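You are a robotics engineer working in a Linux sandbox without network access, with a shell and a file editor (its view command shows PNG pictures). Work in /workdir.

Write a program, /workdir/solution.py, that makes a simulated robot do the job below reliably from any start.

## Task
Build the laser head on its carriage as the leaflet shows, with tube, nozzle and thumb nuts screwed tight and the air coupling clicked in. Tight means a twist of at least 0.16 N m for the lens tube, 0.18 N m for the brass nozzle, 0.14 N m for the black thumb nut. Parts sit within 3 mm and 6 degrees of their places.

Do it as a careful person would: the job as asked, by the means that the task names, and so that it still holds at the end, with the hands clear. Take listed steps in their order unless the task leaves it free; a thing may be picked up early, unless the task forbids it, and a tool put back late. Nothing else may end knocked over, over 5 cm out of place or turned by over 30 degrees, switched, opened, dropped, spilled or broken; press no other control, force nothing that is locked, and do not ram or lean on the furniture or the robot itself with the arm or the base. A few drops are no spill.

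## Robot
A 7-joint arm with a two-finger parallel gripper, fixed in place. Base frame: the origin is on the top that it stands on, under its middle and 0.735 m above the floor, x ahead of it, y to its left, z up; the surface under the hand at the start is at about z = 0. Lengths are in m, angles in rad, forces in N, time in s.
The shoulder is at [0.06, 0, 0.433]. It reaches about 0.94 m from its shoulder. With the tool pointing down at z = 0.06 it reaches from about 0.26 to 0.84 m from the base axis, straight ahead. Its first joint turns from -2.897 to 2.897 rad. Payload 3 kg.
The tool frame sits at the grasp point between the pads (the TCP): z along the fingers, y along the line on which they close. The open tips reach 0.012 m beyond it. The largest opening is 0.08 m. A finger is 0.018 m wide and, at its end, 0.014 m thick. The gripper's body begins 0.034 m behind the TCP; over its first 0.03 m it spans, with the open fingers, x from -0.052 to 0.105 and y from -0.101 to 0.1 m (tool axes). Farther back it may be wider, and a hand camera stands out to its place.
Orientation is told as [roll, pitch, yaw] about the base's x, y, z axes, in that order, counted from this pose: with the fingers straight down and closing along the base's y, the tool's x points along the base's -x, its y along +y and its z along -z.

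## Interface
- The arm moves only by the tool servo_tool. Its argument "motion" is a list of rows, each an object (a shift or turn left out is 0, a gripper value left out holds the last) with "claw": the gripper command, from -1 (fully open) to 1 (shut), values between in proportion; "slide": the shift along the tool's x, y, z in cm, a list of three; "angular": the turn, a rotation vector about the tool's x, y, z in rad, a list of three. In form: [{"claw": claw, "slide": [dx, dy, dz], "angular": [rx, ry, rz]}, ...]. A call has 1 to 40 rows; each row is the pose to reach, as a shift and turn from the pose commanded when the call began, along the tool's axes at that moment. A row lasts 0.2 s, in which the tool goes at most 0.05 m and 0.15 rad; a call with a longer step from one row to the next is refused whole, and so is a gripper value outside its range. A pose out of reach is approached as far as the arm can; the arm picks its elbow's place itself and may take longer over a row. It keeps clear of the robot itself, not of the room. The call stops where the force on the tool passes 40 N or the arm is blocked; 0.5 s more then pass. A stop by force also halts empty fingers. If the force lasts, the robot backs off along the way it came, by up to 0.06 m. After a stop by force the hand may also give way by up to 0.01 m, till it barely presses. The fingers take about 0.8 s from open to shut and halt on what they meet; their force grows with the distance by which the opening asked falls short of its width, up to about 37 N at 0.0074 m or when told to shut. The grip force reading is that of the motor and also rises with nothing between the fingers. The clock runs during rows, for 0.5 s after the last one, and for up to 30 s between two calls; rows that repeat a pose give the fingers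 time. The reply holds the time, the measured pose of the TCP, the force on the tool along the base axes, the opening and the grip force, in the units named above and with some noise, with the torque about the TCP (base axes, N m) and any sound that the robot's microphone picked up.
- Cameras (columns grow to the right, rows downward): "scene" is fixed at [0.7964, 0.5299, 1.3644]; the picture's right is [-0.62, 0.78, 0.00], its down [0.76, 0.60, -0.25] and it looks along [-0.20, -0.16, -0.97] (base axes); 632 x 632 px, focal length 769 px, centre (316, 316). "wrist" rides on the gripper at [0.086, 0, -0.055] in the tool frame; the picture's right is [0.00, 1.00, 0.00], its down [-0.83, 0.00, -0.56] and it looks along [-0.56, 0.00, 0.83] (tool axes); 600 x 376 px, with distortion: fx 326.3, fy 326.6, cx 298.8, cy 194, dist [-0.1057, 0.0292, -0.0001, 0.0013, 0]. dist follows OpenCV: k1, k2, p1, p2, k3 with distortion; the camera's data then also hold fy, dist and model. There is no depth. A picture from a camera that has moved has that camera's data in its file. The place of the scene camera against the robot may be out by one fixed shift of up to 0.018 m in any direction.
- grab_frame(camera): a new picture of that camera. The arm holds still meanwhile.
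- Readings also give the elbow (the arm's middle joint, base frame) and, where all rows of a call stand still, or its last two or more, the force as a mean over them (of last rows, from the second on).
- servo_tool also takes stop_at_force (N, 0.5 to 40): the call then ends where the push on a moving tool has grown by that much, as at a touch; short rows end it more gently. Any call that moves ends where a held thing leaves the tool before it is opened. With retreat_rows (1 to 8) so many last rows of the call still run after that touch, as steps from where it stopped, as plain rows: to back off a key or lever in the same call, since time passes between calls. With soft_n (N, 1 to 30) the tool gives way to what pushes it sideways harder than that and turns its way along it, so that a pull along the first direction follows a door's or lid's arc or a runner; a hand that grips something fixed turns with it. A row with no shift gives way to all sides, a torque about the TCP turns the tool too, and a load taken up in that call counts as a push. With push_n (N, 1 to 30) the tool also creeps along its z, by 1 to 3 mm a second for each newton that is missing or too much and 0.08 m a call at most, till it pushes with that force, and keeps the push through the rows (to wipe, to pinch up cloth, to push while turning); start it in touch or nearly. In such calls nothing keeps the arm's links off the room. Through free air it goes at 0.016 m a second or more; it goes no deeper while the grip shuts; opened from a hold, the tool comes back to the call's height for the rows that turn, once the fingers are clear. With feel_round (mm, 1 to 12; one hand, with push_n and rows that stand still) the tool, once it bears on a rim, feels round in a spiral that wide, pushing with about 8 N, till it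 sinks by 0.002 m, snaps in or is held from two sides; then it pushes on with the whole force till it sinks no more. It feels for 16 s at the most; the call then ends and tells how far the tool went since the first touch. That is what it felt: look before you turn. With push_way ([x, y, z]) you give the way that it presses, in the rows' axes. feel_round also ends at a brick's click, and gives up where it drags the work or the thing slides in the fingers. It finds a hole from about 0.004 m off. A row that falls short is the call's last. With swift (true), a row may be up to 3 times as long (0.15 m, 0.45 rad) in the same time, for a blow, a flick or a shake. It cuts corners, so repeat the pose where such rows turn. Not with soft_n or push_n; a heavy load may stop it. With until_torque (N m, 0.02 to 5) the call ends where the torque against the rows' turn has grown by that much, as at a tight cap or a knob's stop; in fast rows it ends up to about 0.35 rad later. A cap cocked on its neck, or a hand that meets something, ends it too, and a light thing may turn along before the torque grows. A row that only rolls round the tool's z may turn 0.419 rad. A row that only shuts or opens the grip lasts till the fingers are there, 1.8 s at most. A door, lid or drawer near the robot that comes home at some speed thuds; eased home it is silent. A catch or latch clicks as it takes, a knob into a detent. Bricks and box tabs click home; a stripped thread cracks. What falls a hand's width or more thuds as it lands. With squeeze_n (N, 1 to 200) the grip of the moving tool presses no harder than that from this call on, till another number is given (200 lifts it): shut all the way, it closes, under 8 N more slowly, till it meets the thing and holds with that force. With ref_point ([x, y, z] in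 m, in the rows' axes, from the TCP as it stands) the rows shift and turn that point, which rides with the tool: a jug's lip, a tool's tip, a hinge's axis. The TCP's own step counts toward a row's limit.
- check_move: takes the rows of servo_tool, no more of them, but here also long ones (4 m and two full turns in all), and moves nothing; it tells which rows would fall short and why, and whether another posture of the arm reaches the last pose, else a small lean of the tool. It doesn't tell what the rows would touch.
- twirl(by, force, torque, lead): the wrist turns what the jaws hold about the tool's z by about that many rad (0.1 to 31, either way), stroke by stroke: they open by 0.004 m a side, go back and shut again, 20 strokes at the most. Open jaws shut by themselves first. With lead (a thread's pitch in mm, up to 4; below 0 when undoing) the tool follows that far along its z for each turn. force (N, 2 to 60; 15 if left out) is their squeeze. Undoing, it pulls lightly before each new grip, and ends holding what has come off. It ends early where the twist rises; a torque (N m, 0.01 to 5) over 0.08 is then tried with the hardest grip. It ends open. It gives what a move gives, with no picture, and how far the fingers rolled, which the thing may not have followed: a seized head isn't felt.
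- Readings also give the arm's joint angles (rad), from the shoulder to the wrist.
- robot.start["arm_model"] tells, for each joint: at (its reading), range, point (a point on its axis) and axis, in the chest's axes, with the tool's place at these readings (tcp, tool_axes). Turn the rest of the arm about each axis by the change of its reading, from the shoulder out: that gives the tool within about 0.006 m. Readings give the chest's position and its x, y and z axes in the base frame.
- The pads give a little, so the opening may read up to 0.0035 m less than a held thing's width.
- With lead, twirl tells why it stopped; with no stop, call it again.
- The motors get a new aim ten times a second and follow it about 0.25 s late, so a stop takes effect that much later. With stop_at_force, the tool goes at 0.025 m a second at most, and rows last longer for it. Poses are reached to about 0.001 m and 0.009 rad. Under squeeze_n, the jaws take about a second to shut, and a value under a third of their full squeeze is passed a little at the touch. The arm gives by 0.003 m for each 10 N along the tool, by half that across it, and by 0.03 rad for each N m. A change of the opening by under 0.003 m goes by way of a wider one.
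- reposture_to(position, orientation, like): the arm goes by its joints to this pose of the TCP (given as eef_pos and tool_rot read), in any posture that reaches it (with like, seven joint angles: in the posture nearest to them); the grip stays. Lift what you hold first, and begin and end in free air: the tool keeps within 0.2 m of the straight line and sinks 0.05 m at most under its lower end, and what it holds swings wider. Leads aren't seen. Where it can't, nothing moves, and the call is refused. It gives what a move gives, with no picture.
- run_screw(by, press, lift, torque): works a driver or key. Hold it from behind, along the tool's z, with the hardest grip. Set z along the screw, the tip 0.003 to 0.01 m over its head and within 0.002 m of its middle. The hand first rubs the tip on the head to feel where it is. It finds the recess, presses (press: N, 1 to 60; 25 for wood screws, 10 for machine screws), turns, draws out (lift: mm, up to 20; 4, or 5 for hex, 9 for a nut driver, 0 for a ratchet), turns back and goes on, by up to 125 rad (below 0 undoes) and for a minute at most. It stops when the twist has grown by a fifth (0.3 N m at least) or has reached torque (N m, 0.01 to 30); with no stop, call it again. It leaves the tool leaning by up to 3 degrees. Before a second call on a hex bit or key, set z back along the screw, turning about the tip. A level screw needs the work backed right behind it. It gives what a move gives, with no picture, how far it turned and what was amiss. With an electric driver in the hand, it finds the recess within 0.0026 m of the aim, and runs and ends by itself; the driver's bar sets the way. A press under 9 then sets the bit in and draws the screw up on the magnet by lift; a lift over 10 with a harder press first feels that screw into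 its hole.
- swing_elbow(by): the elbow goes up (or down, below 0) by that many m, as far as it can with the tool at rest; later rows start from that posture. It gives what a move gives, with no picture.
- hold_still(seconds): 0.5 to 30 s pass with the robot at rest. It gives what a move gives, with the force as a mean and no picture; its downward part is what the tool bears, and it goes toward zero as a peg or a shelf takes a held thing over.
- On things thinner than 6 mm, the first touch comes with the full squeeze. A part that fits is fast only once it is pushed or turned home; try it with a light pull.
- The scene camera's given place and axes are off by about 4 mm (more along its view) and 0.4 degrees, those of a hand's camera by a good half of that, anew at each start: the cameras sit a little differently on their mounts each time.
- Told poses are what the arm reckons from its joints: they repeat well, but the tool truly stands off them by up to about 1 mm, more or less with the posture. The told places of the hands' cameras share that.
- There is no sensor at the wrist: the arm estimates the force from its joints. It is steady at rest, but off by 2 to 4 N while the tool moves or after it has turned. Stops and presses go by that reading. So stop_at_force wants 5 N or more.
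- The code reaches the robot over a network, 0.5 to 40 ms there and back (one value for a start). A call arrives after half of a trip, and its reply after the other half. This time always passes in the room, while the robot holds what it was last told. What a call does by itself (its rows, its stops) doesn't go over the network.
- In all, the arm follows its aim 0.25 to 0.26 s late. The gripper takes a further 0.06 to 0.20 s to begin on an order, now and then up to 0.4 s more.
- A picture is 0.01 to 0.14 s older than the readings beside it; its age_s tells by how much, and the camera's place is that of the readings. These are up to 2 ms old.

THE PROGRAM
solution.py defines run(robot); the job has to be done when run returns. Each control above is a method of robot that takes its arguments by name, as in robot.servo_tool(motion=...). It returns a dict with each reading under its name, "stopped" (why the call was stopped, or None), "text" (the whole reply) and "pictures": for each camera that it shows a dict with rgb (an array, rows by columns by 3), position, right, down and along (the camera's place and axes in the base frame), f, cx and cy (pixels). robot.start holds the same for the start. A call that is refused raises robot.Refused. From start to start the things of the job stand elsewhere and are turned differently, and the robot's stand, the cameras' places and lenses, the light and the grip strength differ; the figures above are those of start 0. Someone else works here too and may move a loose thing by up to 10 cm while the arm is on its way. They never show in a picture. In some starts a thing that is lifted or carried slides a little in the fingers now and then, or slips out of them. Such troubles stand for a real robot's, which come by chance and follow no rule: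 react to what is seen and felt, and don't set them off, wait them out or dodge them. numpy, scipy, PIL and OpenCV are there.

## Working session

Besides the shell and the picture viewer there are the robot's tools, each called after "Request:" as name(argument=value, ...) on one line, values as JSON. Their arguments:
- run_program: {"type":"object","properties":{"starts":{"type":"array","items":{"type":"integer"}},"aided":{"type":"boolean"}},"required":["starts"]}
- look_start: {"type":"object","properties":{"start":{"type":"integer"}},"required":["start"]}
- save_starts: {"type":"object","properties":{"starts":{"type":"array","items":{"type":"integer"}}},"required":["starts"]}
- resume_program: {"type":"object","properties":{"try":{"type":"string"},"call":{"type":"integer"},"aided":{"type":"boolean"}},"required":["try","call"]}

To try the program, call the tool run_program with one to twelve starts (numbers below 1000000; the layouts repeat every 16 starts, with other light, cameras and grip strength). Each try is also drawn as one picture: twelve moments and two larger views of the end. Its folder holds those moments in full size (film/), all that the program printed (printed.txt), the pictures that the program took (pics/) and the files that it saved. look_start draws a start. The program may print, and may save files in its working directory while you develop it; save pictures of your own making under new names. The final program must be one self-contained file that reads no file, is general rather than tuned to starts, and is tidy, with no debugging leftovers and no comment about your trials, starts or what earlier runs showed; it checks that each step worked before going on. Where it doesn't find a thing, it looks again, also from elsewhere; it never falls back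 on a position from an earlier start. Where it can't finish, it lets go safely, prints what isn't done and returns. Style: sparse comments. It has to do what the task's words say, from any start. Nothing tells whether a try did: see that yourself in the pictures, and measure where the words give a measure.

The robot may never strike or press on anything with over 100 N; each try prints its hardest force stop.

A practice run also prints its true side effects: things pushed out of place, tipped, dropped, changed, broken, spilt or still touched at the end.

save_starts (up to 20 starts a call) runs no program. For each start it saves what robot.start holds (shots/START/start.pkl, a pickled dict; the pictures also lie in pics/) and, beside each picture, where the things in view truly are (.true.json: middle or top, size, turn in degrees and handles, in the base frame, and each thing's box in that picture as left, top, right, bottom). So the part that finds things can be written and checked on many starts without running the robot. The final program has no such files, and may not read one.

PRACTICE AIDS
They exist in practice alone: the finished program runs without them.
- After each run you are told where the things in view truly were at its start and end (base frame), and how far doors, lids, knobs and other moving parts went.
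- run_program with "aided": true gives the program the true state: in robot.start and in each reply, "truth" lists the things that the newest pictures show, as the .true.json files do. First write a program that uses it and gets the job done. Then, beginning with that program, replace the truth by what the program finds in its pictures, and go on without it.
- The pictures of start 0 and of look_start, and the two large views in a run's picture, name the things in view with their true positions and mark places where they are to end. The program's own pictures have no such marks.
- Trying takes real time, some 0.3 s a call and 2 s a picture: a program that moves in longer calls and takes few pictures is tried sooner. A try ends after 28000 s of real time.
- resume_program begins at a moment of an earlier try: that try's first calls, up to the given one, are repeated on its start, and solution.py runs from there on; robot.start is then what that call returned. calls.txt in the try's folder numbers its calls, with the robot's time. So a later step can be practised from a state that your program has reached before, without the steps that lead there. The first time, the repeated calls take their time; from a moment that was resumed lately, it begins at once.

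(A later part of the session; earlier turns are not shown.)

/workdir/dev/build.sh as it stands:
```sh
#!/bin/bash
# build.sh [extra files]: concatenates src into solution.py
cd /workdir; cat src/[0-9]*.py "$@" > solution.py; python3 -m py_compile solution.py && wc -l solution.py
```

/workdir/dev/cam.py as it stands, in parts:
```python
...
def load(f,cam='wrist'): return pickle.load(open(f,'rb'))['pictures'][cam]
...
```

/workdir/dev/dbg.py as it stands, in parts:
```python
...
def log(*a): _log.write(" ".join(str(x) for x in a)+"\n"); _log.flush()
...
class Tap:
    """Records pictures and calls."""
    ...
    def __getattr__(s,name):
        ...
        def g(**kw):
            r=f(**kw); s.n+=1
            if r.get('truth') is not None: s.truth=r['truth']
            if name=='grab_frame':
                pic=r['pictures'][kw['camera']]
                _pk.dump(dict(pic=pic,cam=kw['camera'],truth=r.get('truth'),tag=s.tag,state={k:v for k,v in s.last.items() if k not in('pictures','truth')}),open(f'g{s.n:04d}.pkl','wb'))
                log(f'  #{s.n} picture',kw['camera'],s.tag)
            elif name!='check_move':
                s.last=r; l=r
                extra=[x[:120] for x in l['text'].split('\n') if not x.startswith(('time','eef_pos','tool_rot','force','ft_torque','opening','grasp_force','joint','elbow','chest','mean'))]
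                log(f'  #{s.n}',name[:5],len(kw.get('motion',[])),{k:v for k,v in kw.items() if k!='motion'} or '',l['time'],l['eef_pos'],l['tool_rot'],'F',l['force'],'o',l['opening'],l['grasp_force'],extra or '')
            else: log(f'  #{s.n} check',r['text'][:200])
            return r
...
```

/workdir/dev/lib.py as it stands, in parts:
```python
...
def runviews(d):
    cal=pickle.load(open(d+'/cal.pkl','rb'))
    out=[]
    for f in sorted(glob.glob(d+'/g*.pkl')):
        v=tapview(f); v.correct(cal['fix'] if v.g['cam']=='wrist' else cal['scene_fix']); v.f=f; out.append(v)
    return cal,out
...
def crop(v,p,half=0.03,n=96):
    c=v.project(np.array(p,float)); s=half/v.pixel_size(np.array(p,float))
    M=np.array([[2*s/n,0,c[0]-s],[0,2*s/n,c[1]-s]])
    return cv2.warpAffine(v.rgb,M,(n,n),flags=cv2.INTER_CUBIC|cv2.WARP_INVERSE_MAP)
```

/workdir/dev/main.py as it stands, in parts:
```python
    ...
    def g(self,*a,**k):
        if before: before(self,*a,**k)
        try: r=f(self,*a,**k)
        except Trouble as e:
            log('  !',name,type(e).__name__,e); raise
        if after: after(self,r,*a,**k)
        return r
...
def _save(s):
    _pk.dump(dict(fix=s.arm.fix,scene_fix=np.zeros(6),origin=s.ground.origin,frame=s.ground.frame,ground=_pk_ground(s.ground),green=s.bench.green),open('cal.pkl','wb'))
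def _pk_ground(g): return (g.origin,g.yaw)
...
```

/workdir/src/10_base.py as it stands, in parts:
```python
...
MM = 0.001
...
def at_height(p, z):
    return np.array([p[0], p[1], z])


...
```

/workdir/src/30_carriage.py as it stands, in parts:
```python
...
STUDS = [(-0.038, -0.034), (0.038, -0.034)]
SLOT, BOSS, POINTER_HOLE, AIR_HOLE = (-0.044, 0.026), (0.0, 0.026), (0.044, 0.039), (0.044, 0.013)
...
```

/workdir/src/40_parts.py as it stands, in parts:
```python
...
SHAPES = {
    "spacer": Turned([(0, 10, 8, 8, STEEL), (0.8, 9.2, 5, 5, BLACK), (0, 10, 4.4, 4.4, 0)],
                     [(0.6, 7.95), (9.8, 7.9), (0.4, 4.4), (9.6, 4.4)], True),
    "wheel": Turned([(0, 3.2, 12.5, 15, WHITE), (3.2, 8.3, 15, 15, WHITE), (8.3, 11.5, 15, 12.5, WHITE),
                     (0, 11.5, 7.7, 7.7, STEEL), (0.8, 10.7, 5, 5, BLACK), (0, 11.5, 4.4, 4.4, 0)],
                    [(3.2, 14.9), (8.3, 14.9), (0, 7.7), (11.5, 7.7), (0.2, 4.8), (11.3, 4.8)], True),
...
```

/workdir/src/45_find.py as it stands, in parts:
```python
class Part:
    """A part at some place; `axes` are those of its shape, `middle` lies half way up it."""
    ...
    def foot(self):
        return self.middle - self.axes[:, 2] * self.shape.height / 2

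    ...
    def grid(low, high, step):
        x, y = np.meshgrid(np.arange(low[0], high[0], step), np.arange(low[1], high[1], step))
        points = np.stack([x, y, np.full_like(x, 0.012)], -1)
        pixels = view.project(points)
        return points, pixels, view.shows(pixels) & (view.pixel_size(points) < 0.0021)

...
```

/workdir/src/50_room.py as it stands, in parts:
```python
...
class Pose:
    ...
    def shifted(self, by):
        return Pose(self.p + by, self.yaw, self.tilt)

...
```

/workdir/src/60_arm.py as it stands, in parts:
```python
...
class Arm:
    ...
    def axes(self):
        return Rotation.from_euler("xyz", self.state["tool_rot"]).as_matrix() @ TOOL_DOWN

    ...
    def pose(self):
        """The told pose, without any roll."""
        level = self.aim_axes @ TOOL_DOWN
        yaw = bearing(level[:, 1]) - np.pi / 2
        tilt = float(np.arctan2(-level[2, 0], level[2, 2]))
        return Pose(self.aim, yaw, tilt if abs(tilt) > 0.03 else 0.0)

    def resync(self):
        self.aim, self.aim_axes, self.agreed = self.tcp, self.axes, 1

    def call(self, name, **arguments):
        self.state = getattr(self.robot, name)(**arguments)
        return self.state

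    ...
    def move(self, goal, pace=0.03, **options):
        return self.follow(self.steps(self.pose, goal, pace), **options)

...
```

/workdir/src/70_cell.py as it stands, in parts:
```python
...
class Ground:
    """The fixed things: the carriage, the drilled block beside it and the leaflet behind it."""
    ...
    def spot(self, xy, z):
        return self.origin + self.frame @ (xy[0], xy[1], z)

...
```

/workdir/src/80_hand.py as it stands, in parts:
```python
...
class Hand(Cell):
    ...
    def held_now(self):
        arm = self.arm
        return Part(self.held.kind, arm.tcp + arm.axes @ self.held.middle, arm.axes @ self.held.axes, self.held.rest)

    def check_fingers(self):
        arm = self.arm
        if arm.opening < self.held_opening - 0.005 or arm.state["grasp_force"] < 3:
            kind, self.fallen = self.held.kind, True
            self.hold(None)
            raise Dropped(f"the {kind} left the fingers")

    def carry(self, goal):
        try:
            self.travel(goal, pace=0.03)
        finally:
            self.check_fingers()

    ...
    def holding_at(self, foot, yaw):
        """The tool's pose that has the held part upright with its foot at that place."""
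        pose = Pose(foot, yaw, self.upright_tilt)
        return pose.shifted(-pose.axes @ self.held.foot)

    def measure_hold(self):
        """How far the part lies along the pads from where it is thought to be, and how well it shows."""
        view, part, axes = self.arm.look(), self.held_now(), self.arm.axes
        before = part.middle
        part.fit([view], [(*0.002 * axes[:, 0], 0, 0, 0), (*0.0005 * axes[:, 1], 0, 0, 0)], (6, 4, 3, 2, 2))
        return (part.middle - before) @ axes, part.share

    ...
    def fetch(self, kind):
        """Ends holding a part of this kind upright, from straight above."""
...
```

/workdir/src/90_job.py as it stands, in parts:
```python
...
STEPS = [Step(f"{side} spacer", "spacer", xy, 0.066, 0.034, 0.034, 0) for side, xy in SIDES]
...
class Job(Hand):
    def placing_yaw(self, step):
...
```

Request:
run_program(starts=[2,5,6], aided=true)

```text
start 2: the program crashed; ended at 597 s after 141 calls; force stops 0; side effects: none; picture: runs/012_start2/film.png
truly, at the start (base frame, m): blue mirror slide middle [0.324, 0.727, 0.018], turned 98.0 degrees; red dot pointer middle [0.085, 0.277, 0.017], turned -129.0 degrees; mounted lens middle [0.245, 0.61, 0.008], turned 8.0 degrees; red seal ring middle [0.517, 0.553, 0.004], turned 92.0 degrees; steel spacer middle [0.154, 0.368, 0.005], turned 147.0 degrees; white guide wheel middle [0.012, 0.485, 0.006], turned 87.0 degrees; steel spacer middle [0.275, 0.307, 0.005], turned -71.0 degrees; white guide wheel middle [0.312, 0.629, 0.006], turned 158.0 degrees; air coupling middle [0.356, 0.379, 0.015], turned -166.0 degrees; lens tube middle [0.36, 0.667, 0.018], turned 142.0 degrees; brass nozzle middle [0.373, 0.57, 0.021], turned 154.0 degrees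; black thumb nut middle [0.209, 0.383, 0.007], turned -91.0 degrees; black thumb nut middle [0.251, 0.146, 0.007], turned -20.0 degrees; leaflet middle [0.534, 0.342, 0.133], turned -137.0 degrees; drilled block middle [0.191, 0.248, 0.008], turned -135.0 degrees
truly, at the end (base frame, m): blue mirror slide middle [0.324, 0.727, 0.018], turned 98.0 degrees; red dot pointer middle [0.275, 0.412, 0.059], turned 167.0 degrees; mounted lens middle [0.245, 0.61, 0.008], turned 8.0 degrees; red seal ring middle [0.517, 0.553, 0.004], turned 92.0 degrees; steel spacer middle [0.281, 0.522, 0.039], turned 147.0 degrees; white guide wheel middle [0.227, 0.468, 0.05], turned 60.0 degrees; steel spacer middle [0.228, 0.468, 0.039], turned -56.0 degrees; white guide wheel middle [0.281, 0.522, 0.05], turned -175.0 degrees; air coupling middle [0.257, 0.431, 0.065], turned -151.0 degrees; lens tube middle [0.36, 0.667, 0.018], turned 142.0 degrees; brass nozzle middle [0.373, 0.57, 0.021], turned 154.0 degrees; black thumb nut middle [0.281, 0.522, 0.062], turned -109.0 degrees; black thumb nut middle [0.228, 0.468, 0.062], turned -16.0 degrees; drilled block middle [0.191, 0.248, 0.008], turned -135.0 degrees; leaflet middle [0.534, 0.342, 0.133], turned -137.0 degrees
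Traceback (most recent call last):
  File "solution.py", line 1629, in run
    try: _run(t)
         ~~~~^^^
  File "solution.py", line 1574, in run
    job.install(step)
    ~~~~~~~~~~~^^^^^^
  File "solution.py", line 1608, in g
    try: r=f(self,*a,**k)
           ~^^^^^^^^^^^^^
  File "solution.py", line 1553, in install
    self.fetch(step.kind)
    ~~~~~~~~~~^^^^^^^^^^^
  File "solution.py", line 1483, in fetch
    self.pick(kind)
    ~~~~~~~~~^^^^^^
  File "solution.py", line 1370, in pick
    self.travel(grip.pose.back(STAND_OFF), grip.opening)
    ~~~~~~~~~~~^^^^^^^^^^^^^^^^^^^^^^^^^^^^^^^^^^^^^^^^^
  File "solution.py", line 1608, in g
    try: r=f(self,*a,**k)
           ~^^^^^^^^^^^^^
  File "solution.py", line 1146, in travel
    raise Trouble("a pose was out of reach")
<run_path>.Trouble: a pose was out of reach

start 5: the program ran to its end; ended at 864 s after 182 calls; force stops 0; side effects: none; picture: runs/012_start5/film.png
truly, at the start (base frame, m): blue mirror slide middle [0.469, 0.36, 0.018], turned 21.0 degrees; red dot pointer middle [0.547, 0.246, 0.017], turned -35.0 degrees; red seal ring middle [0.117, 0.352, 0.004], turned 106.0 degrees; steel spacer middle [0.462, 0.467, 0.005], turned -132.0 degrees; white guide wheel middle [0.746, 0.215, 0.006], turned -83.0 degrees; steel spacer middle [0.523, 0.197, 0.005], turned 78.0 degrees; white guide wheel middle [0.665, 0.163, 0.006], turned 45.0 degrees; air coupling middle [0.635, 0.327, 0.015], turned -23.0 degrees; lens tube middle [0.252, 0.221, 0.018], turned 87.0 degrees; brass nozzle middle [0.353, 0.205, 0.021], turned -41.0 degrees; black thumb nut middle [0.534, 0.342, 0.007], turned -117.0 degrees; black thumb nut middle [0.688, 0.358, 0.007], turned 144.0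 degrees
truly, at the end (base frame, m): blue mirror slide middle [0.326, 0.34, 0.06], turned 0.0 degrees; red dot pointer middle [0.414, 0.353, 0.059], turned -13.0 degrees; white guide wheel middle [0.408, 0.28, 0.05], turned -60.0 degrees; white guide wheel middle [0.332, 0.28, 0.05], turned 79.0 degrees; air coupling middle [0.414, 0.328, 0.065], turned -11.0 degrees; lens tube middle [0.37, 0.34, 0.078], turned 89.0 degrees; brass nozzle middle [0.37, 0.34, 0.11], turned -58.0 degrees; black thumb nut middle [0.332, 0.28, 0.062], turned -105.0 degrees; black thumb nut middle [0.408, 0.28, 0.062], turned 157.0 degrees; leaflet middle [0.36, 0.602, 0.133], turned -1.0 degrees; drilled block middle [0.59, 0.41, 0.008], turned 0.0 degrees

start 6: the program ran to its end; ended at 1003 s after 209 calls; force stops 0; side effects: none; picture: runs/012_start6/film.png
truly, at the start (base frame, m): blue mirror slide middle [0.741, 0.232, 0.018], turned -168.0 degrees; red dot pointer middle [0.425, -0.065, 0.017], turned 24.0 degrees; mounted lens middle [0.63, 0.025, 0.008], turned 125.0 degrees; red seal ring middle [0.644, 0.384, 0.004], turned -105.0 degrees; steel spacer middle [0.451, -0.041, 0.005], turned -80.0 degrees; white guide wheel middle [0.371, -0.034, 0.006], turned -162.0 degrees; steel spacer middle [0.297, 0.057, 0.005], turned 170.0 degrees; white guide wheel middle [0.576, -0.052, 0.006], turned -106.0 degrees; air coupling middle [0.246, -0.078, 0.015], turned -13.0 degrees; lens tube middle [0.358, 0.267, 0.018], turned 79.0 degrees; brass nozzle middle [0.49, 0.214, 0.021], turned -155.0 degrees; black thumb nut middle [0.398, 0.038, 0.007], turned 79.0 degrees; black thumb nut middle [0.206, -0.18, 0.007], turned -174.0 degrees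; leaflet middle [0.734, -0.12, 0.133], turned -132.0 degrees; drilled block middle [0.438, -0.141, 0.008], turned -135.0 degrees
truly, at the end (base frame, m): blue mirror slide middle [0.575, 0.095, 0.06], turned -135.0 degrees; red dot pointer middle [0.523, 0.024, 0.059], turned 26.0 degrees; steel spacer middle [0.529, 0.133, 0.039], turned -53.0 degrees; white guide wheel middle [0.529, 0.133, 0.05], turned 179.0 degrees; white guide wheel middle [0.475, 0.079, 0.05], turned -109.0 degrees; air coupling middle [0.505, 0.042, 0.065], turned 13.0 degrees; lens tube middle [0.544, 0.064, 0.078], turned 42.0 degrees; brass nozzle middle [0.544, 0.064, 0.11], turned -99.0 degrees; black thumb nut middle [0.529, 0.133, 0.062], turned 130.0 degrees; black thumb nut middle [0.475, 0.079, 0.062], turned 153.0 degrees; leaflet middle [0.734, -0.12, 0.133], turned -132.0 degrees; drilled block middle [0.438, -0.141, 0.008], turned -135.0 degrees
```

```bash
cd /workdir; for s in 5 6 2; do echo == $s; grep -E '^(MAP|STEP|HOLD|OFF|DOWN|TURNED|CLICK|SEAT|END|  !)' runs/012_start$s/log.txt | cut -c1-150 | awk '/^STEP/{printf "\n%s",$0; next}{printf " | %s",$0}' | sed 's/  */ /g' | cut -c1-330; echo; done; tail -8 runs/012_start2/log.txt | cut -c1-250
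```

```text
== 5
 | MAP [0.3699 0.3133 0. ] 0.020436217646340613 [-0.0003 0.0019 -0.0011 0.0032 0.0008 -0.0017] True nozzle(0.353 0.204 t1.01 v1.50) tube(0.252 0.22
STEP left spacer call 16 | HOLD left spacer [-0.0005 0.0003 -0. ] 0.41649360989415357 | OFF [ 0.3709 -0.0684 -67.3999] | DOWN True [ 0.7577 -0.0205 -34.0984] | SEAT left spacer [ 0.0342 -0.1273 0.1984] 0.5950989723205566
STEP right spacer call 28 | HOLD right spacer [ 0. -0.0001 0. ] 0.4282735652008721 | OFF [ 0.5426 -0.3838 -68.1001] | DOWN True [ 0.0119 -0.134 -53.9009] | SEAT right spacer [-0.1465 0.0069 -0.7975] 0.7500208443716951
STEP left wheel call 42 | HOLD left wheel [0.0004 0.0002 0. ] 0.7264479613581368 | OFF [ -1.0859 -0.4228 -67.7975] | DOWN True [ -0.5799 -0.2488 -53.8988] | SEAT left wheel [ 0.1044 -0.1973 -0.8615] 0.7702974677085876
STEP right wheel call 55 | HOLD right wheel [0.0009 0. 0. ] 0.7219215697841719 | OFF [ -0.0462 -0.6394 -67.7003] | DOWN True [ 0.1944 0.004 -53.6996] | SEAT right wheel [-0.1971 -0.0615 -1.3793] 0.8075376152992249
STEP left thumb nut call 67 | HOLD left thumb nut [ 0.001 -0.0001 0. ] 0.27355450987815855 | OFF [ 0.0807 -0.0798 -67.5994] | DOWN True [ 0.431 0.1698 -61.4994] | TURNED 40.928 | SEAT left thumb nut [-0.0283 -0.1113 -0.4915] 0.6698196530342102
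STEP right thumb nut call 81 | HOLD right thumb nut [ 0.0006 -0.0003 -0. ] 0.36666666269302367 | OFF [ -0.6199 0.4335 -68.5007] | DOWN True [ -0.0013 0.7636 -61.5997] | TURNED 37.419 | SEAT right thumb nut [ 0.0191 -0.0634 -0.3616] 0.6665863394737244
STEP air coupling call 95 | HOLD air coupling [ 0.0006 -0.0002 0. ] 0.4652850483813561 | OFF [ 0.2948 0.1485 -62.4003] | DOWN True [ 0.3336 0.0838 -56.2002] | CLICK [ 0.0659 0.761 49.9005] | SEAT air coupling [-0.0428 -0.0081 1.1577] 0.8206605911254883
STEP pointer call 108 | HOLD pointer [ 0.0002 -0.0005 0. ] 0.3431372490583681 | OFF [ 0.1095 0.3769 -61.2011] | DOWN True [ -0.1894 0.4277 -42.3022] | SEAT pointer [ 0.149 -0.0893 1.2698] 0.5049493230215393
STEP mirror slide call 120 | HOLD mirror slide [ 0.0002 -0. -0. ] 0.3771818747077513 | OFF [ -0.723 -0.2509 -62.2958] | DOWN True [ 0.9124 0.8244 -57.9969] | SEAT mirror slide [-0.0204 -0.0177 -0.0478] 0.5669754771170793
STEP lens tube call 132 | HOLD lens tube [-0.0012 -0.0008 0. ] 0.45148220268033795 | OFF [ -0.1358 -0.2272 -70.0002] | DOWN True [ -0.234 0.8799 -63.7009] | TURNED 24.958 | SEAT lens tube [-0.1479 -0.2433 -0.045 ] 0.7369205355644226
STEP lens call 145 | HOLD lens [ 0.0003 -0.0005 0. ] 0.4533520340919494 | OFF [ -0.5202 -0.3819 -98.4993] | DOWN True [ -0.6159 0.1052 -89.9991] | SEAT lens [ 0.0363 -0.0111 0.3726] 0.5425593256950378
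STEP seal ring call 157 | HOLD seal ring [-0.0003 -0.0003 -0. ] 0.5860025472030407 | OFF [ 0.097 0.1281 -107.0007] | DOWN True [ -0.2523 0.2854 -95.9996] | SEAT seal ring [ 0.2862 -0.2316 0.5353] 0.651285707950592
STEP nozzle call 169 | HOLD nozzle [ 0.0012 -0.0003 -0. ] 0.20970199257135388 | OFF [ 0.5439 0.0983 -106.6991] | DOWN True [ -0.2253 -0.6869 -93.4983] | TURNED 24.644000000000002 | SEAT nozzle [ 0.0865 -0.1752 1.4616] 0.6891053915023804 | END cpu 49.816242889

== 6
 | MAP [0.5264 0.0829 0. ] 225.05462927354975 [-0.0013 -0.0005 0.0007 0.0007 -0.0023 0.0051] True nut(0.399 0.039 t1.09 v1.50) spacer(0.452 -0.040 
STEP left spacer call 13 | HOLD left spacer [-0.0003 -0.0003 0. ] 0.5316091868384131 | OFF [ 0.1975 -0.163 -68.0015] | DOWN True [ 0.5713 0.3767 -33.9982] | SEAT left spacer [-0.0082 0.0517 -0.7254] 0.6691813949615725
STEP right spacer call 34 | HOLD right spacer [-0.0004 -0.0004 0. ] 0.5240954612863474 | OFF [ -0.1141 -0.7015 -68.5005] | DOWN True [ 0.1854 0.4183 -54.4985] | SEAT right spacer [ 0.0089 0.0819 -0.2931] 0.49265360832214355
STEP left wheel call 46 | HOLD left wheel [-0.0007 -0.001 -0. ] 0.7395935029937669 | OFF [ -0.2786 -0.1784 -68.3043] | DOWN True [ 0.5935 0.048 -54.3015] | SEAT left wheel [ 0.2287 0.483 -0.3054] 0.7834025025367737
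STEP right wheel call 58 | HOLD right wheel [ 0. -0.001 -0. ] 0.7822155694548899 | OFF [ -0.0782 0.2819 -68.1003] | DOWN True [ -0.029 0.7048 -54.1989] | SEAT right wheel [ 0.1694 0.0129 -0.1834] 0.7672010660171509
STEP left thumb nut call 70 | HOLD left thumb nut [ 0.0012 -0.0005 -0. ] 0.4198881983757019 | OFF [ -0.2759 -0.1525 -67.9986] | DOWN True [ 0.4936 0.4958 -62.2014] | TURNED 45.396 | SEAT left thumb nut [-0.0453 -0.0329 -0.1058] 0.658594012260437
STEP right thumb nut call 84 | HOLD right thumb nut [-0.002 0.0003 -0. ] 0.25448548793792725 | OFF [ -0.6436 0.3566 -67.3983] | DOWN True [ -0.5512 -0.0028 -63.7005] | TURNED 46.531000000000006 | SEAT right thumb nut [ 0.0177 -0.132 -0.3771] 0.7162162065505981
STEP air coupling call 107 | HOLD air coupling [-0.001 0.0009 -0. ] 0.4555461131702593 | OFF [ -0.1072 -0.8145 -61.3995] | DOWN True [ 0.466 -1.4074 -55.3954] | CLICK [-0.1693 -1.1294 50.301 ] | SEAT air coupling [0.0704 0.1489 1.5351] 0.7607535123825073
STEP pointer call 129 | HOLD pointer [-0.0011 0.0009 0. ] 0.4280955286002627 | OFF [ 0.2859 -0.3945 -61.0981] | DOWN True [ 0.219 -0.9003 -57.6974] | SEAT pointer [-0.028 -0.0281 -0.7417] 0.4798698512946858
STEP mirror slide call 147 | HOLD mirror slide [-0.0001 0.0002 -0. ] 0.6387731310018558 | OFF [ -0.5708 0.0839 -61.7997] | DOWN True [ 0.2745 -0.3572 -42.2001] | SEAT mirror slide [ 0.0109 -0.1163 -0.5471] 0.5789473872435721
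STEP lens tube call 159 | HOLD lens tube [-0.0003 0.0001 0. ] 0.5488454692420505 | OFF [ -0.0031 -0.2475 -69.9023] | DOWN True [ -0.1557 -0.2587 -64.3026] | TURNED 32.83 | SEAT lens tube [ 0.2111 -0.4243 0.3507] 0.7508289813995361
STEP lens call 172 | HOLD lens [-0.0006 -0.0009 -0. ] 0.48636138283958036 | OFF [ 0.1925 -0.0645 -97.5001] | DOWN True [ 0.3951 -0.5278 -96.2983] | SEAT lens [0.0972 0.0682 1.597 ] 0.5017277002334595
STEP seal ring call 184 | HOLD seal ring [-0.0006 -0.0013 -0. ] 0.5635246084850342 | OFF [ 0.85 0.4059 -106.8966] | DOWN True [ 0.6716 0.2463 -106.5977] | SEAT seal ring [0.1126 0.1296 0.0043] 0.3874140977859497
STEP nozzle call 196 | HOLD nozzle [-0.0007 -0.001 -0. ] 0.3366340394131839 | OFF [ 0.5302 -0.0469 -107.4014] | DOWN True [ 1.0538 0.1183 -98.8991] | TURNED 30.351 | SEAT nozzle [0.2756 0.0431 1.5572] 0.7078179121017456 | END cpu 48.747186717

== 2
 | MAP [0.2778 0.4716 0. ] 224.86371506952383 [ 0.0004 -0.0012 0.0024 0.0034 0.0003 -0.0019] True nozzle(0.372 0.570 t1.11 v1.50) wheel(0.312 0.630
STEP left spacer call 19 | HOLD left spacer [-0.0001 -0.0007 -0. ] 0.48854727731194597 | OFF [ 0.0879 -0.1177 -67.2995] | DOWN True [ -0.2782 0.3374 -53.8976] | SEAT left spacer [-0.4337 0.3554 -0.9643] 0.6111180766465816
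STEP right spacer call 31 | HOLD right spacer [-0.0005 0.0006 0. ] 0.5087209284998648 | OFF [ 0.7229 0.5111 -68.0993] | DOWN True [ -0.427 0.2174 -54.4009] | SEAT right spacer [ 0.0351 -0.0136 -0.7889] 0.665995398516296
STEP left wheel call 48 | HOLD left wheel [-0.0006 0.0004 0. ] 0.7625919981644703 | OFF [ -0.4286 0.1068 -68.4004] | DOWN True [ -0.2033 -0.3507 -53.3004] | SEAT left wheel [0.1092 0.0346 0.5864] 0.8672010898590088
STEP right wheel call 60 | HOLD right wheel [-0.0005 0.0007 -0. ] 0.7521016208025124 | OFF [ -0.6624 0.3903 -68.2968] | DOWN True [ -0.6804 -0.0621 -53.897 ] | SEAT right wheel [-0.3057 -0.2274 -0.104 ] 0.8516883254051208
STEP left thumb nut call 72 | HOLD left thumb nut [-0.0003 -0.0005 0. ] 0.46025916337966916 | OFF [ -0.1735 -0.62 -67.7997] | DOWN True [ 0.7976 0.6624 -61.6987] | TURNED 38.275 | SEAT left thumb nut [ 0.1174 0.3383 -0.7168] 0.680160641670227
STEP right thumb nut call 86 | HOLD right thumb nut [ 0.0003 0.0005 -0. ] 0.3064028670390447 | OFF [ 0.0375 -0.0765 -67.4983] | DOWN True [ 0.1509 -0.8906 -61.498 ] | TURNED 46.985 | SEAT right thumb nut [-0.0777 0.0207 -0.0424] 0.6226391792297363
STEP air coupling call 109 | HOLD air coupling [-0.0002 0.0004 0. ] 0.4461939560204018 | OFF [ -0.345 0.4373 -61.9995] | DOWN True [ -0.0176 0.07 -55.301 ] | CLICK [-0.2534 0.6346 48.6007] | SEAT air coupling [ 0.2555 0.3387 -0.2838] 0.7546812295913696
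STEP pointer call 124 | HOLD pointer [-0.0011 -0.0005 0. ] 0.300511505966093 | OFF [ -0.7839 -0.2824 -61.0967] | DOWN True [ 0.2943 0.6586 -59.4988] | SEAT pointer [ 0.0413 0.37 -1.0885] 0.5815766825534329
STEP mirror slide call 139 | ! travel Trouble a pose was out of reach | ! install Trouble a pose was out of reach | END cpu 43.448831639

SEAT pointer [ 0.0413  0.37   -1.0885] 0.5815766825534329
STEP mirror slide call 139
  grip slide [0.3235 0.7284 0.033 ] tw 119 tilt 0.00 open 0.024
  #140 servo 12  596.4 [0.275, 0.4168, 0.1244] [-0.016, 0.002, 3.053] F [-0.2, 0.5, -0.6] o 0.0241 0.1 ['out of reach, approached as far as the arm can: row 1 (row 1: joint 5, 6 at its end (1 is at the shoulder); short by 0.0']
  #141 servo 12  597.1 [0.276, 0.4213, 0.1219] [-0.019, 0.012, 3.061] F [-0.2, 0.2, -1.3] o 0.0241 0.1 ['out of reach, approached as far as the arm can: row 1 (row 1: joint 5, 6 at its end (1 is at the shoulder); short by 0.0']
  ! travel Trouble a pose was out of reach
  ! install Trouble a pose was out of reach
END cpu 43.448831639
```

View /workdir/runs/012_start5/film.png

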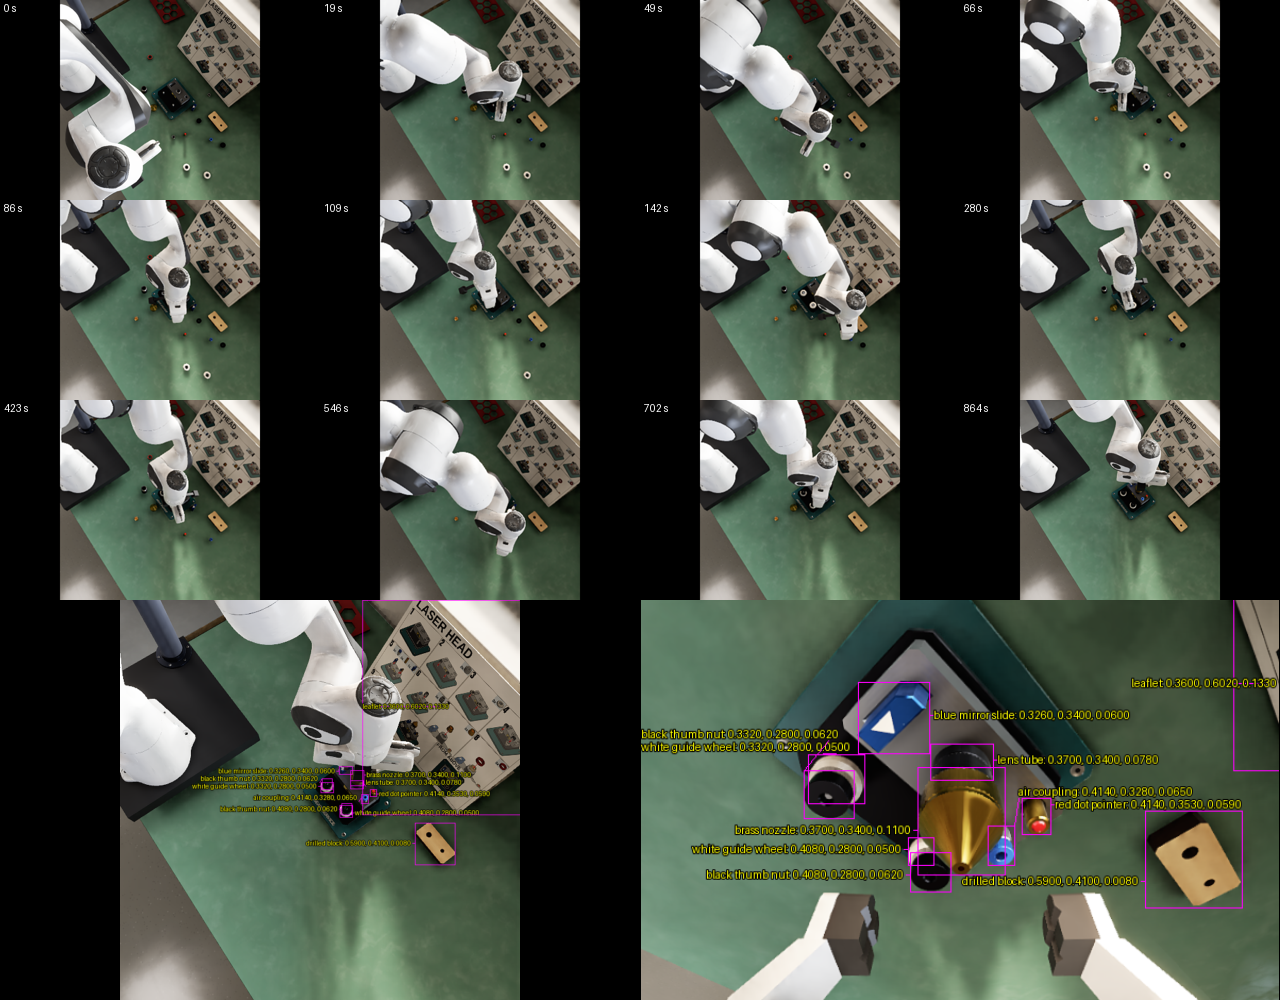

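```bash
cd /workdir/dev && python3 -c "
exec(open('lib.py').read())
ims=[]
for s in (5,6):
    cal,vs=runviews('../runs/012_start%d'%s)
    for tag,z in (('left spacer',.04),('lens tube',.085),('lens',.095),('seal ring',.097),('nozzle',.1)):
        v=[v for v in vs if v.g['tag']==tag][-1]
        xy=STUDS[0] if z<.05 else BOSS
        ims.append(crop(v,cal['origin']+cal['frame']@(*xy,z),0.03,280))
grid(ims,5,'../v/a.png',0.8)"; cd ..; grep -A22 'STEP pointer' runs/012_start2/log.txt | grep '#' | cut -c1-220; grep -E 'twirl' runs/012_start6/log.txt | cut -c1-20,75-400 | tail -5
```

```text
  #125 servo 19  572.6 [0.0893, 0.2869, 0.118] [-0.002, 0.204, 1.096] F [0.0, 2.6, 0.4] o 0.024 0.0 
  #126 picture wrist pointer
  #127 servo 24  578.9 [0.0848, 0.2783, 0.0886] [-0.004, 0.025, -2.402] F [-0.7, 3.6, -1.3] o 0.024 0.0 
  #128 servo 5  580.5 [0.0842, 0.2772, 0.0854] [-0.003, 0.004, -2.042] F [-0.8, 3.8, 1.1] o 0.024 0.0 
  #129 picture wrist pointer
  #130 servo 1  582.5 [0.0841, 0.2772, 0.0715] [-0.002, 0.004, -2.044] F [-0.4, 3.0, 1.9] o 0.024 0.0 
  #131 servo 10 {'stop_at_force': 8} 585.0 [0.0842, 0.2779, 0.0308] [-0.002, -0.005, -2.044] F [-0.4, 0.1, -1.5] o 0.024 0.1 
  #132 servo 1 {'squeeze_n': 30} 586.2 [0.0842, 0.2779, 0.0309] [-0.002, -0.005, -2.044] F [-0.5, -0.1, -1.2] o 0.0112 23.6 
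  #133 servo 21  591.0 [0.2743, 0.4123, 0.1013] [-0.004, -0.006, 3.052] F [-0.7, -0.2, -1.3] o 0.0112 22.6 
  #134 picture wrist pointer
  #135 servo 2  591.9 [0.2739, 0.4132, 0.092] [0.0, -0.007, 3.051] F [0.0, -0.6, -0.8] o 0.0112 23.8 
  #136 servo 7 {'stop_at_force': 6} 593.0 [0.2741, 0.4126, 0.0904] [0.004, 0.002, 3.051] F [0.3, 0.8, 0.4] o 0.0112 23.3 ["stopped in row 3: the force on the tool changed by as much as was asked; the commanded pose now l
  #137 servo 1  594.1 [0.2742, 0.4126, 0.0903] [0.004, 0.002, 3.051] F [0.1, 0.7, -0.2] o 0.0192 0.0 
  #105 twirl 0 {'by'0.4751, 0.079, 0.0714] [0.002, 0.007, -0.26] F [-0.8, 2.9, -0.2] o 0.0369 0.0 ['fingers rolled: 13.544', 'strokes: 7', 'stopped: the twist at the wrist rose to the torque asked for']
  #169 twirl 0 {'by'[0.5448, 0.0638, 0.0917] [-0.009, -0.002, -2.377] F [-5.1, -4.2, -7.0] o 0.0456 0.1 ['fingers rolled: 18.85', 'strokes: 7']
  #170 twirl 0 {'by'[0.5443, 0.0636, 0.0915] [0.0, 0.002, 0.403] F [0.1, -1.8, -0.7] o 0.0456 0.0 ['fingers rolled: 13.98', 'strokes: 8', 'stopped: the twist at the wrist rose to the torque asked for']
  #206 twirl 0 {'by'[0.544, 0.0629, 0.1099] [-0.003, -0.004, -2.388] F [-5.6, -6.6, -9.3] o 0.0536 0.2 ['fingers rolled: 20.42', 'strokes: 7']
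  #207 twirl 0 {'by' [0.5438, 0.063, 0.1084] [0.0, -0.003, 1.117] F [-1.9, -1.5, -2.3] o 0.0528 0.1 ['fingers rolled: 9.931', 'strokes: 7', 'stopped: the twist at the wrist rose to the torque asked for']
```

View /workdir/v/a.png

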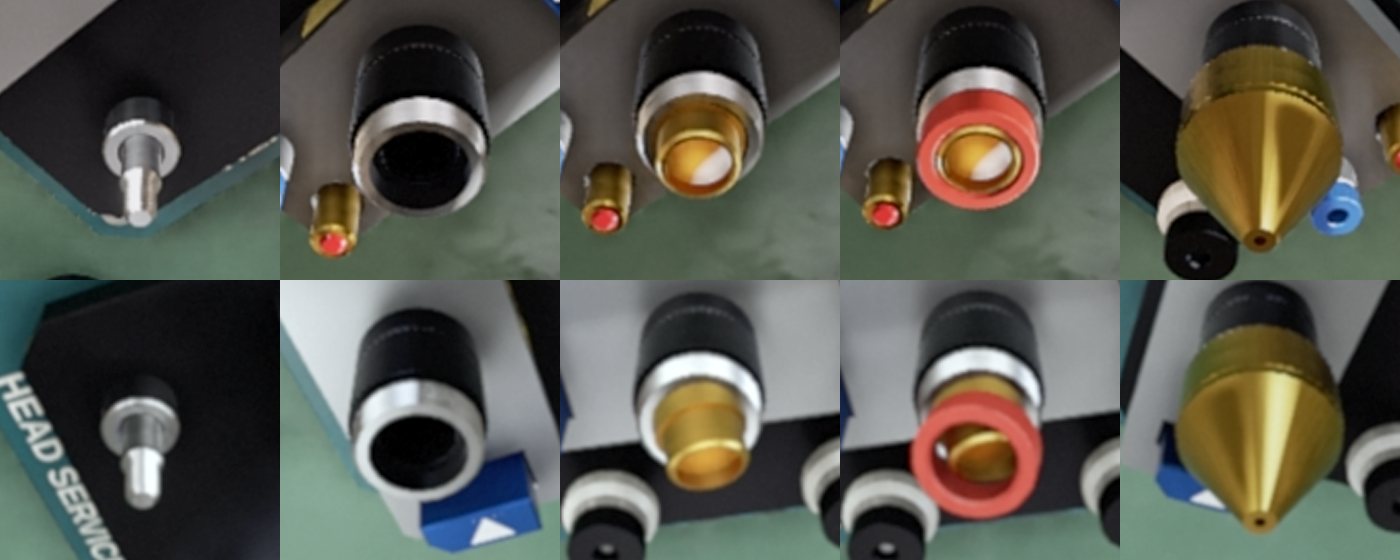

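```bash
cd /workdir && sed -i "s/'o',l\['opening'\],l\['grasp_force'\],extra or '')/'o',l['opening'],l['grasp_force'],'q',np.round(l['joint angles'],1)[1:].tolist(),extra or '')/; s/x\[:120\]/x[:200]/" dev/dbg.py && cat > dev/mkstate.py <<'E'
import pickle,sys,base64,zlib,numpy as np,re
d=sys.argv[1]; n=int(re.search(r'start(\d+)',d).group(1))
cal=pickle.load(open(d+'/cal.pkl','rb'))
st=cal.get('start') or {k:v for k,v in pickle.load(open(f'/workdir/shots/{n}/start.pkl','rb')).items() if k not in('pictures','truth')}
data=dict(fix=cal['fix'].tolist(),origin=cal['ground'][0].tolist(),yaw=float(cal['ground'][1]),green=(cal['green']*15).round().astype(np.uint8).tobytes(),start=st)
open('/workdir/dev/state.py','w').write('''
import base64 as _b64, zlib as _z
_S=_pk.loads(_z.decompress(_b64.b64decode(%r)))
def resumed(robot,done):
    t=Tap(robot); now=robot.start; t.start=dict(_S['start']); job=Job(t); job.arm.state=now; job.arm.resync()
    job.arm.fix=np.array(_S['fix']); job.bench.green=np.frombuffer(_S['green'],np.uint8).reshape(job.bench.green.shape)/np.float32(15)
    job.ground=Ground(np.r_[_S['origin'],_S['yaw']],job.bench)
    for step in STEPS[:done]:
        job.ground.fitted.append(Part(step.kind, job.ground.spot(step.xy, step.seat + SHAPES[step.kind].height / 2), job.ground.frame))
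    _save(job)
    return job
'''%base64.b64encode(zlib.compress(pickle.dumps(data))).decode())
E
sed -i "s/green=s.bench.green)/green=s.bench.green,start={k:v for k,v in s.robot.start.items() if k not in('pictures','truth')})/" dev/main.py
python3 dev/mkstate.py runs/012_start6 && cat > dev/exp.py <<'E'
def trials(job,step,offsets,push,rnd):
    arm=job.arm; yaw=job.placing_yaw(step)
    def at(z,off=(0,0)):
        p=job.holding_at(job.ground.spot(step.xy,z),yaw); return p.shifted(p.axes@(off[0]*MM,off[1]*MM,0))
    def where(): return ((job.held_now().foot-job.ground.spot(step.xy,0))@arm.axes*1000).round(2)
    job.carry(at(step.entry+0.012))
    for off in offsets:
        log('TRY',step.kind,off,*job.measure_hold())
        arm.move(at(step.entry+0.002,off),0.005); log('OFF',where())
        arm.move(at(step.start-0.003,off),0.002,free=False,stop_at_force=5); log('DOWN',where())
        if job.held_now().foot[2]>step.start+0.001:
            r=arm.call('servo_tool',motion=[{}]*4,push_n=push,feel_round=rnd); arm.resync(); log('FELT',where())
        job.check_fingers()
        arm.move(arm.pose.at(at_height(arm.tcp,at(step.entry+0.012).p[2])),0.005)
    log('LAST',*job.measure_hold())
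def run(robot):
    job=resumed(robot,10); step=STEPS[10]
    job.sightings=[Part('lens',np.array([0.63,0.025,0.0075]),np.eye(3))]; job.sightings[0].votes=1; job.sightings[0].grain=0.001
    job.fetch('lens')
    trials(job,step,[(0,0),(0,0),(0,0.8),(0.8,0),(-0.8,0),(0,-1.5),(1.5,1),(-2,1)],5,3)
E
dev/build.sh dev/dbg.py dev/main.py dev/state.py dev/exp.py; sed -n 168,175p runs/012_start6/calls.txt | cut -c1-120
```

```text
1661 solution.py
168 650.1 s servo_tool
169 717.3 s twirl
170 806.2 s twirl
171 807.1 s servo_tool
172 807.2 s grab_frame
173 812.1 s servo_tool
174 812.1 s grab_frame
175 813.5 s servo_tool
```

Request:
resume_program(try="runs/012_start6", call=172, aided=true)

```text
start 6: the program ran to its end; ended at 889 s after 47 calls; force stops 0; side effects: head lens is still touched; picture: runs/013_start6/film.png
truly, at the start (base frame, m): blue mirror slide middle [0.741, 0.232, 0.018], turned -168.0 degrees; red dot pointer middle [0.425, -0.065, 0.017], turned 24.0 degrees; mounted lens middle [0.63, 0.025, 0.008], turned 125.0 degrees; red seal ring middle [0.644, 0.384, 0.004], turned -105.0 degrees; steel spacer middle [0.451, -0.041, 0.005], turned -80.0 degrees; white guide wheel middle [0.371, -0.034, 0.006], turned -162.0 degrees; steel spacer middle [0.297, 0.057, 0.005], turned 170.0 degrees; white guide wheel middle [0.576, -0.052, 0.006], turned -106.0 degrees; air coupling middle [0.246, -0.078, 0.015], turned -13.0 degrees; lens tube middle [0.358, 0.267, 0.018], turned 79.0 degrees; brass nozzle middle [0.49, 0.214, 0.021], turned -155.0 degrees; black thumb nut middle [0.398, 0.038, 0.007], turned 79.0 degrees; black thumb nut middle [0.206, -0.18, 0.007], turned -174.0 degrees; leaflet middle [0.734, -0.12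, 0.133], turned -132.0 degrees; drilled block middle [0.438, -0.141, 0.008], turned -135.0 degrees
truly, at the end (base frame, m): blue mirror slide middle [0.575, 0.095, 0.06], turned -135.0 degrees; red dot pointer middle [0.523, 0.024, 0.059], turned 26.0 degrees; mounted lens middle [0.544, 0.064, 0.116], turned 134.0 degrees; red seal ring middle [0.644, 0.384, 0.004], turned -105.0 degrees; steel spacer middle [0.529, 0.133, 0.039], turned -53.0 degrees; white guide wheel middle [0.529, 0.133, 0.05], turned 179.0 degrees; steel spacer middle [0.475, 0.079, 0.039], turned 156.0 degrees; white guide wheel middle [0.475, 0.079, 0.05], turned -109.0 degrees; air coupling middle [0.505, 0.042, 0.065], turned 13.0 degrees; lens tube middle [0.544, 0.064, 0.078], turned 44.0 degrees; brass nozzle middle [0.49, 0.214, 0.021], turned -155.0 degrees; black thumb nut middle [0.529, 0.133, 0.062], turned 130.0 degrees; black thumb nut middle [0.475, 0.079, 0.062], turned 153.0 degrees; leaflet middle [0.734, -0.12, 0.133], turned -132.0 degrees; drilled block middle [0.438, -0.141, 0.008], turned -135.0 degrees
```

```bash
cd /workdir; grep -E '^(TRY|OFF|DOWN|FELT|LAST|TOOK)|feel_round' runs/013_start6/log.txt | sed -E "s/.*'feel_round': [0-9]+\} ([0-9.]+) .* (F \[[^]]*\]).* q \[[^]]*\]/   t \1 \2/" | cut -c1-260
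```

```text
TOOK lens [0.6302 0.0263 0.0075] [-0.4731  0.     11.9008] open 0.016 [('lens', [0.631, 0.026, 0.008], 0, 126.0)]
TRY lens (0, 0) [-0.0003 -0.0009  0.    ] 0.4904824448749423
OFF [  0.43  -0.48 -97.7 ]
DOWN [  0.59  -0.36 -96.1 ]
   t 829.8 F [-0.8, 1.2, 0.0] ['the tool went since the first touch: [-0.0017, 0.0, -0.006]', 'stopped in row 4: it sank and bears again, or is held from two sides; the commanded pose is now the measured one']
FELT [ -0.37   1.28 -90.  ]
TRY lens (0, 0) [-0.0007 -0.0012  0.    ] 0.4601975413970649
OFF [ -0.07   0.54 -97.5 ]
DOWN [  0.22   0.23 -95.6 ]
   t 837.4 F [0.6, 0.3, 0.3] ['the tool went since the first touch: [-0.0005, -0.0002, -0.0055]', 'stopped in row 4: it sank and bears again, or is held from two sides; the commanded pose is now the measured one']
FELT [ -0.05   1.01 -89.9 ]
TRY lens (0, 0.8) [-0.0009 -0.0009 -0.    ] 0.46875000776102144
OFF [  0.62   0.24 -98.3 ]
DOWN [  0.3    0.19 -96.  ]
   t 845.0 F [1.4, 0.0, -0.2] ['the tool went since the first touch: [-0.0012, -0.0001, -0.006]', 'stopped in row 4: it sank and bears again, or is held from two sides; the commanded pose is now the measured one']
FELT [  0.22   0.74 -90.  ]
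TRY lens (0.8, 0) [-0.0006 -0.0011 -0.    ] 0.47629379822562135
OFF [  0.58   0.23 -97.6 ]
DOWN [  1.09  -0.14 -95.9 ]
   t 853.2 F [1.3, 0.8, 0.9] ['the tool went since the first touch: [-0.0019, 0.0006, -0.0061]', 'stopped in row 4: it sank and bears again, or is held from two sides; the commanded pose is now the measured one']
FELT [ -1.08   1.65 -89.69]
TRY lens (-0.8, 0) [-0.0008 -0.001  -0.    ] 0.47252665972337127
OFF [ -0.39  -0.61 -98.1 ]
DOWN [ -0.97   0.04 -95.8 ]
   t 861.8 F [0.3, -0.7, 1.6] ['the tool went since the first touch: [-0.0014, -0.0007, -0.006]', 'stopped in row 4: it sank and bears again, or is held from two sides; the commanded pose is now the measured one']
FELT [ -1.16   1.71 -89.89]
TRY lens (0, -1.5) [-0.0013 -0.0009 -0.    ] 0.44678821228444576
OFF [  0.39  -1.89 -98.19]
DOWN [ -0.28  -1.06 -95.7 ]
   t 870.4 F [-0.3, -0.1, -1.2] ['the tool went since the first touch: [-0.0024, -0.0007, -0.0061]', 'stopped in row 4: it sank and bears again, or is held from two sides; the commanded pose is now the measured one']
FELT [ -0.9    0.94 -89.8 ]
TRY lens (1.5, 1) [-0.0013 -0.0007  0.    ] 0.4498168329397837
OFF [  2.22   0.66 -97.79]
DOWN [  2.31   0.87 -95.69]
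   t 879.5 F [1.8, -1.0, 1.1] ['the tool went since the first touch: [-0.0014, 0.0023, -0.006]', 'stopped in row 4: it sank and bears again, or is held from two sides; the commanded pose is now the measured one']
FELT [ -0.53   1.16 -89.6 ]
TRY lens (-2, 1) [-0.0016 -0.0007  0.    ] 0.4217459680512547
OFF [ -1.68   0.75 -97.5 ]
DOWN [ -1.01   0.49 -95.2 ]
   t 887.3 F [0.0, -2.0, 1.9] ['the tool went since the first touch: [0.0001, -0.0004, -0.0056]', 'stopped in row 4: it sank and bears again, or is held from two sides; the commanded pose is now the measured one']
FELT [ -0.84   1.07 -89.7 ]
LAST [-0.0015 -0.0006  0.    ] 0.4082993806029359
```

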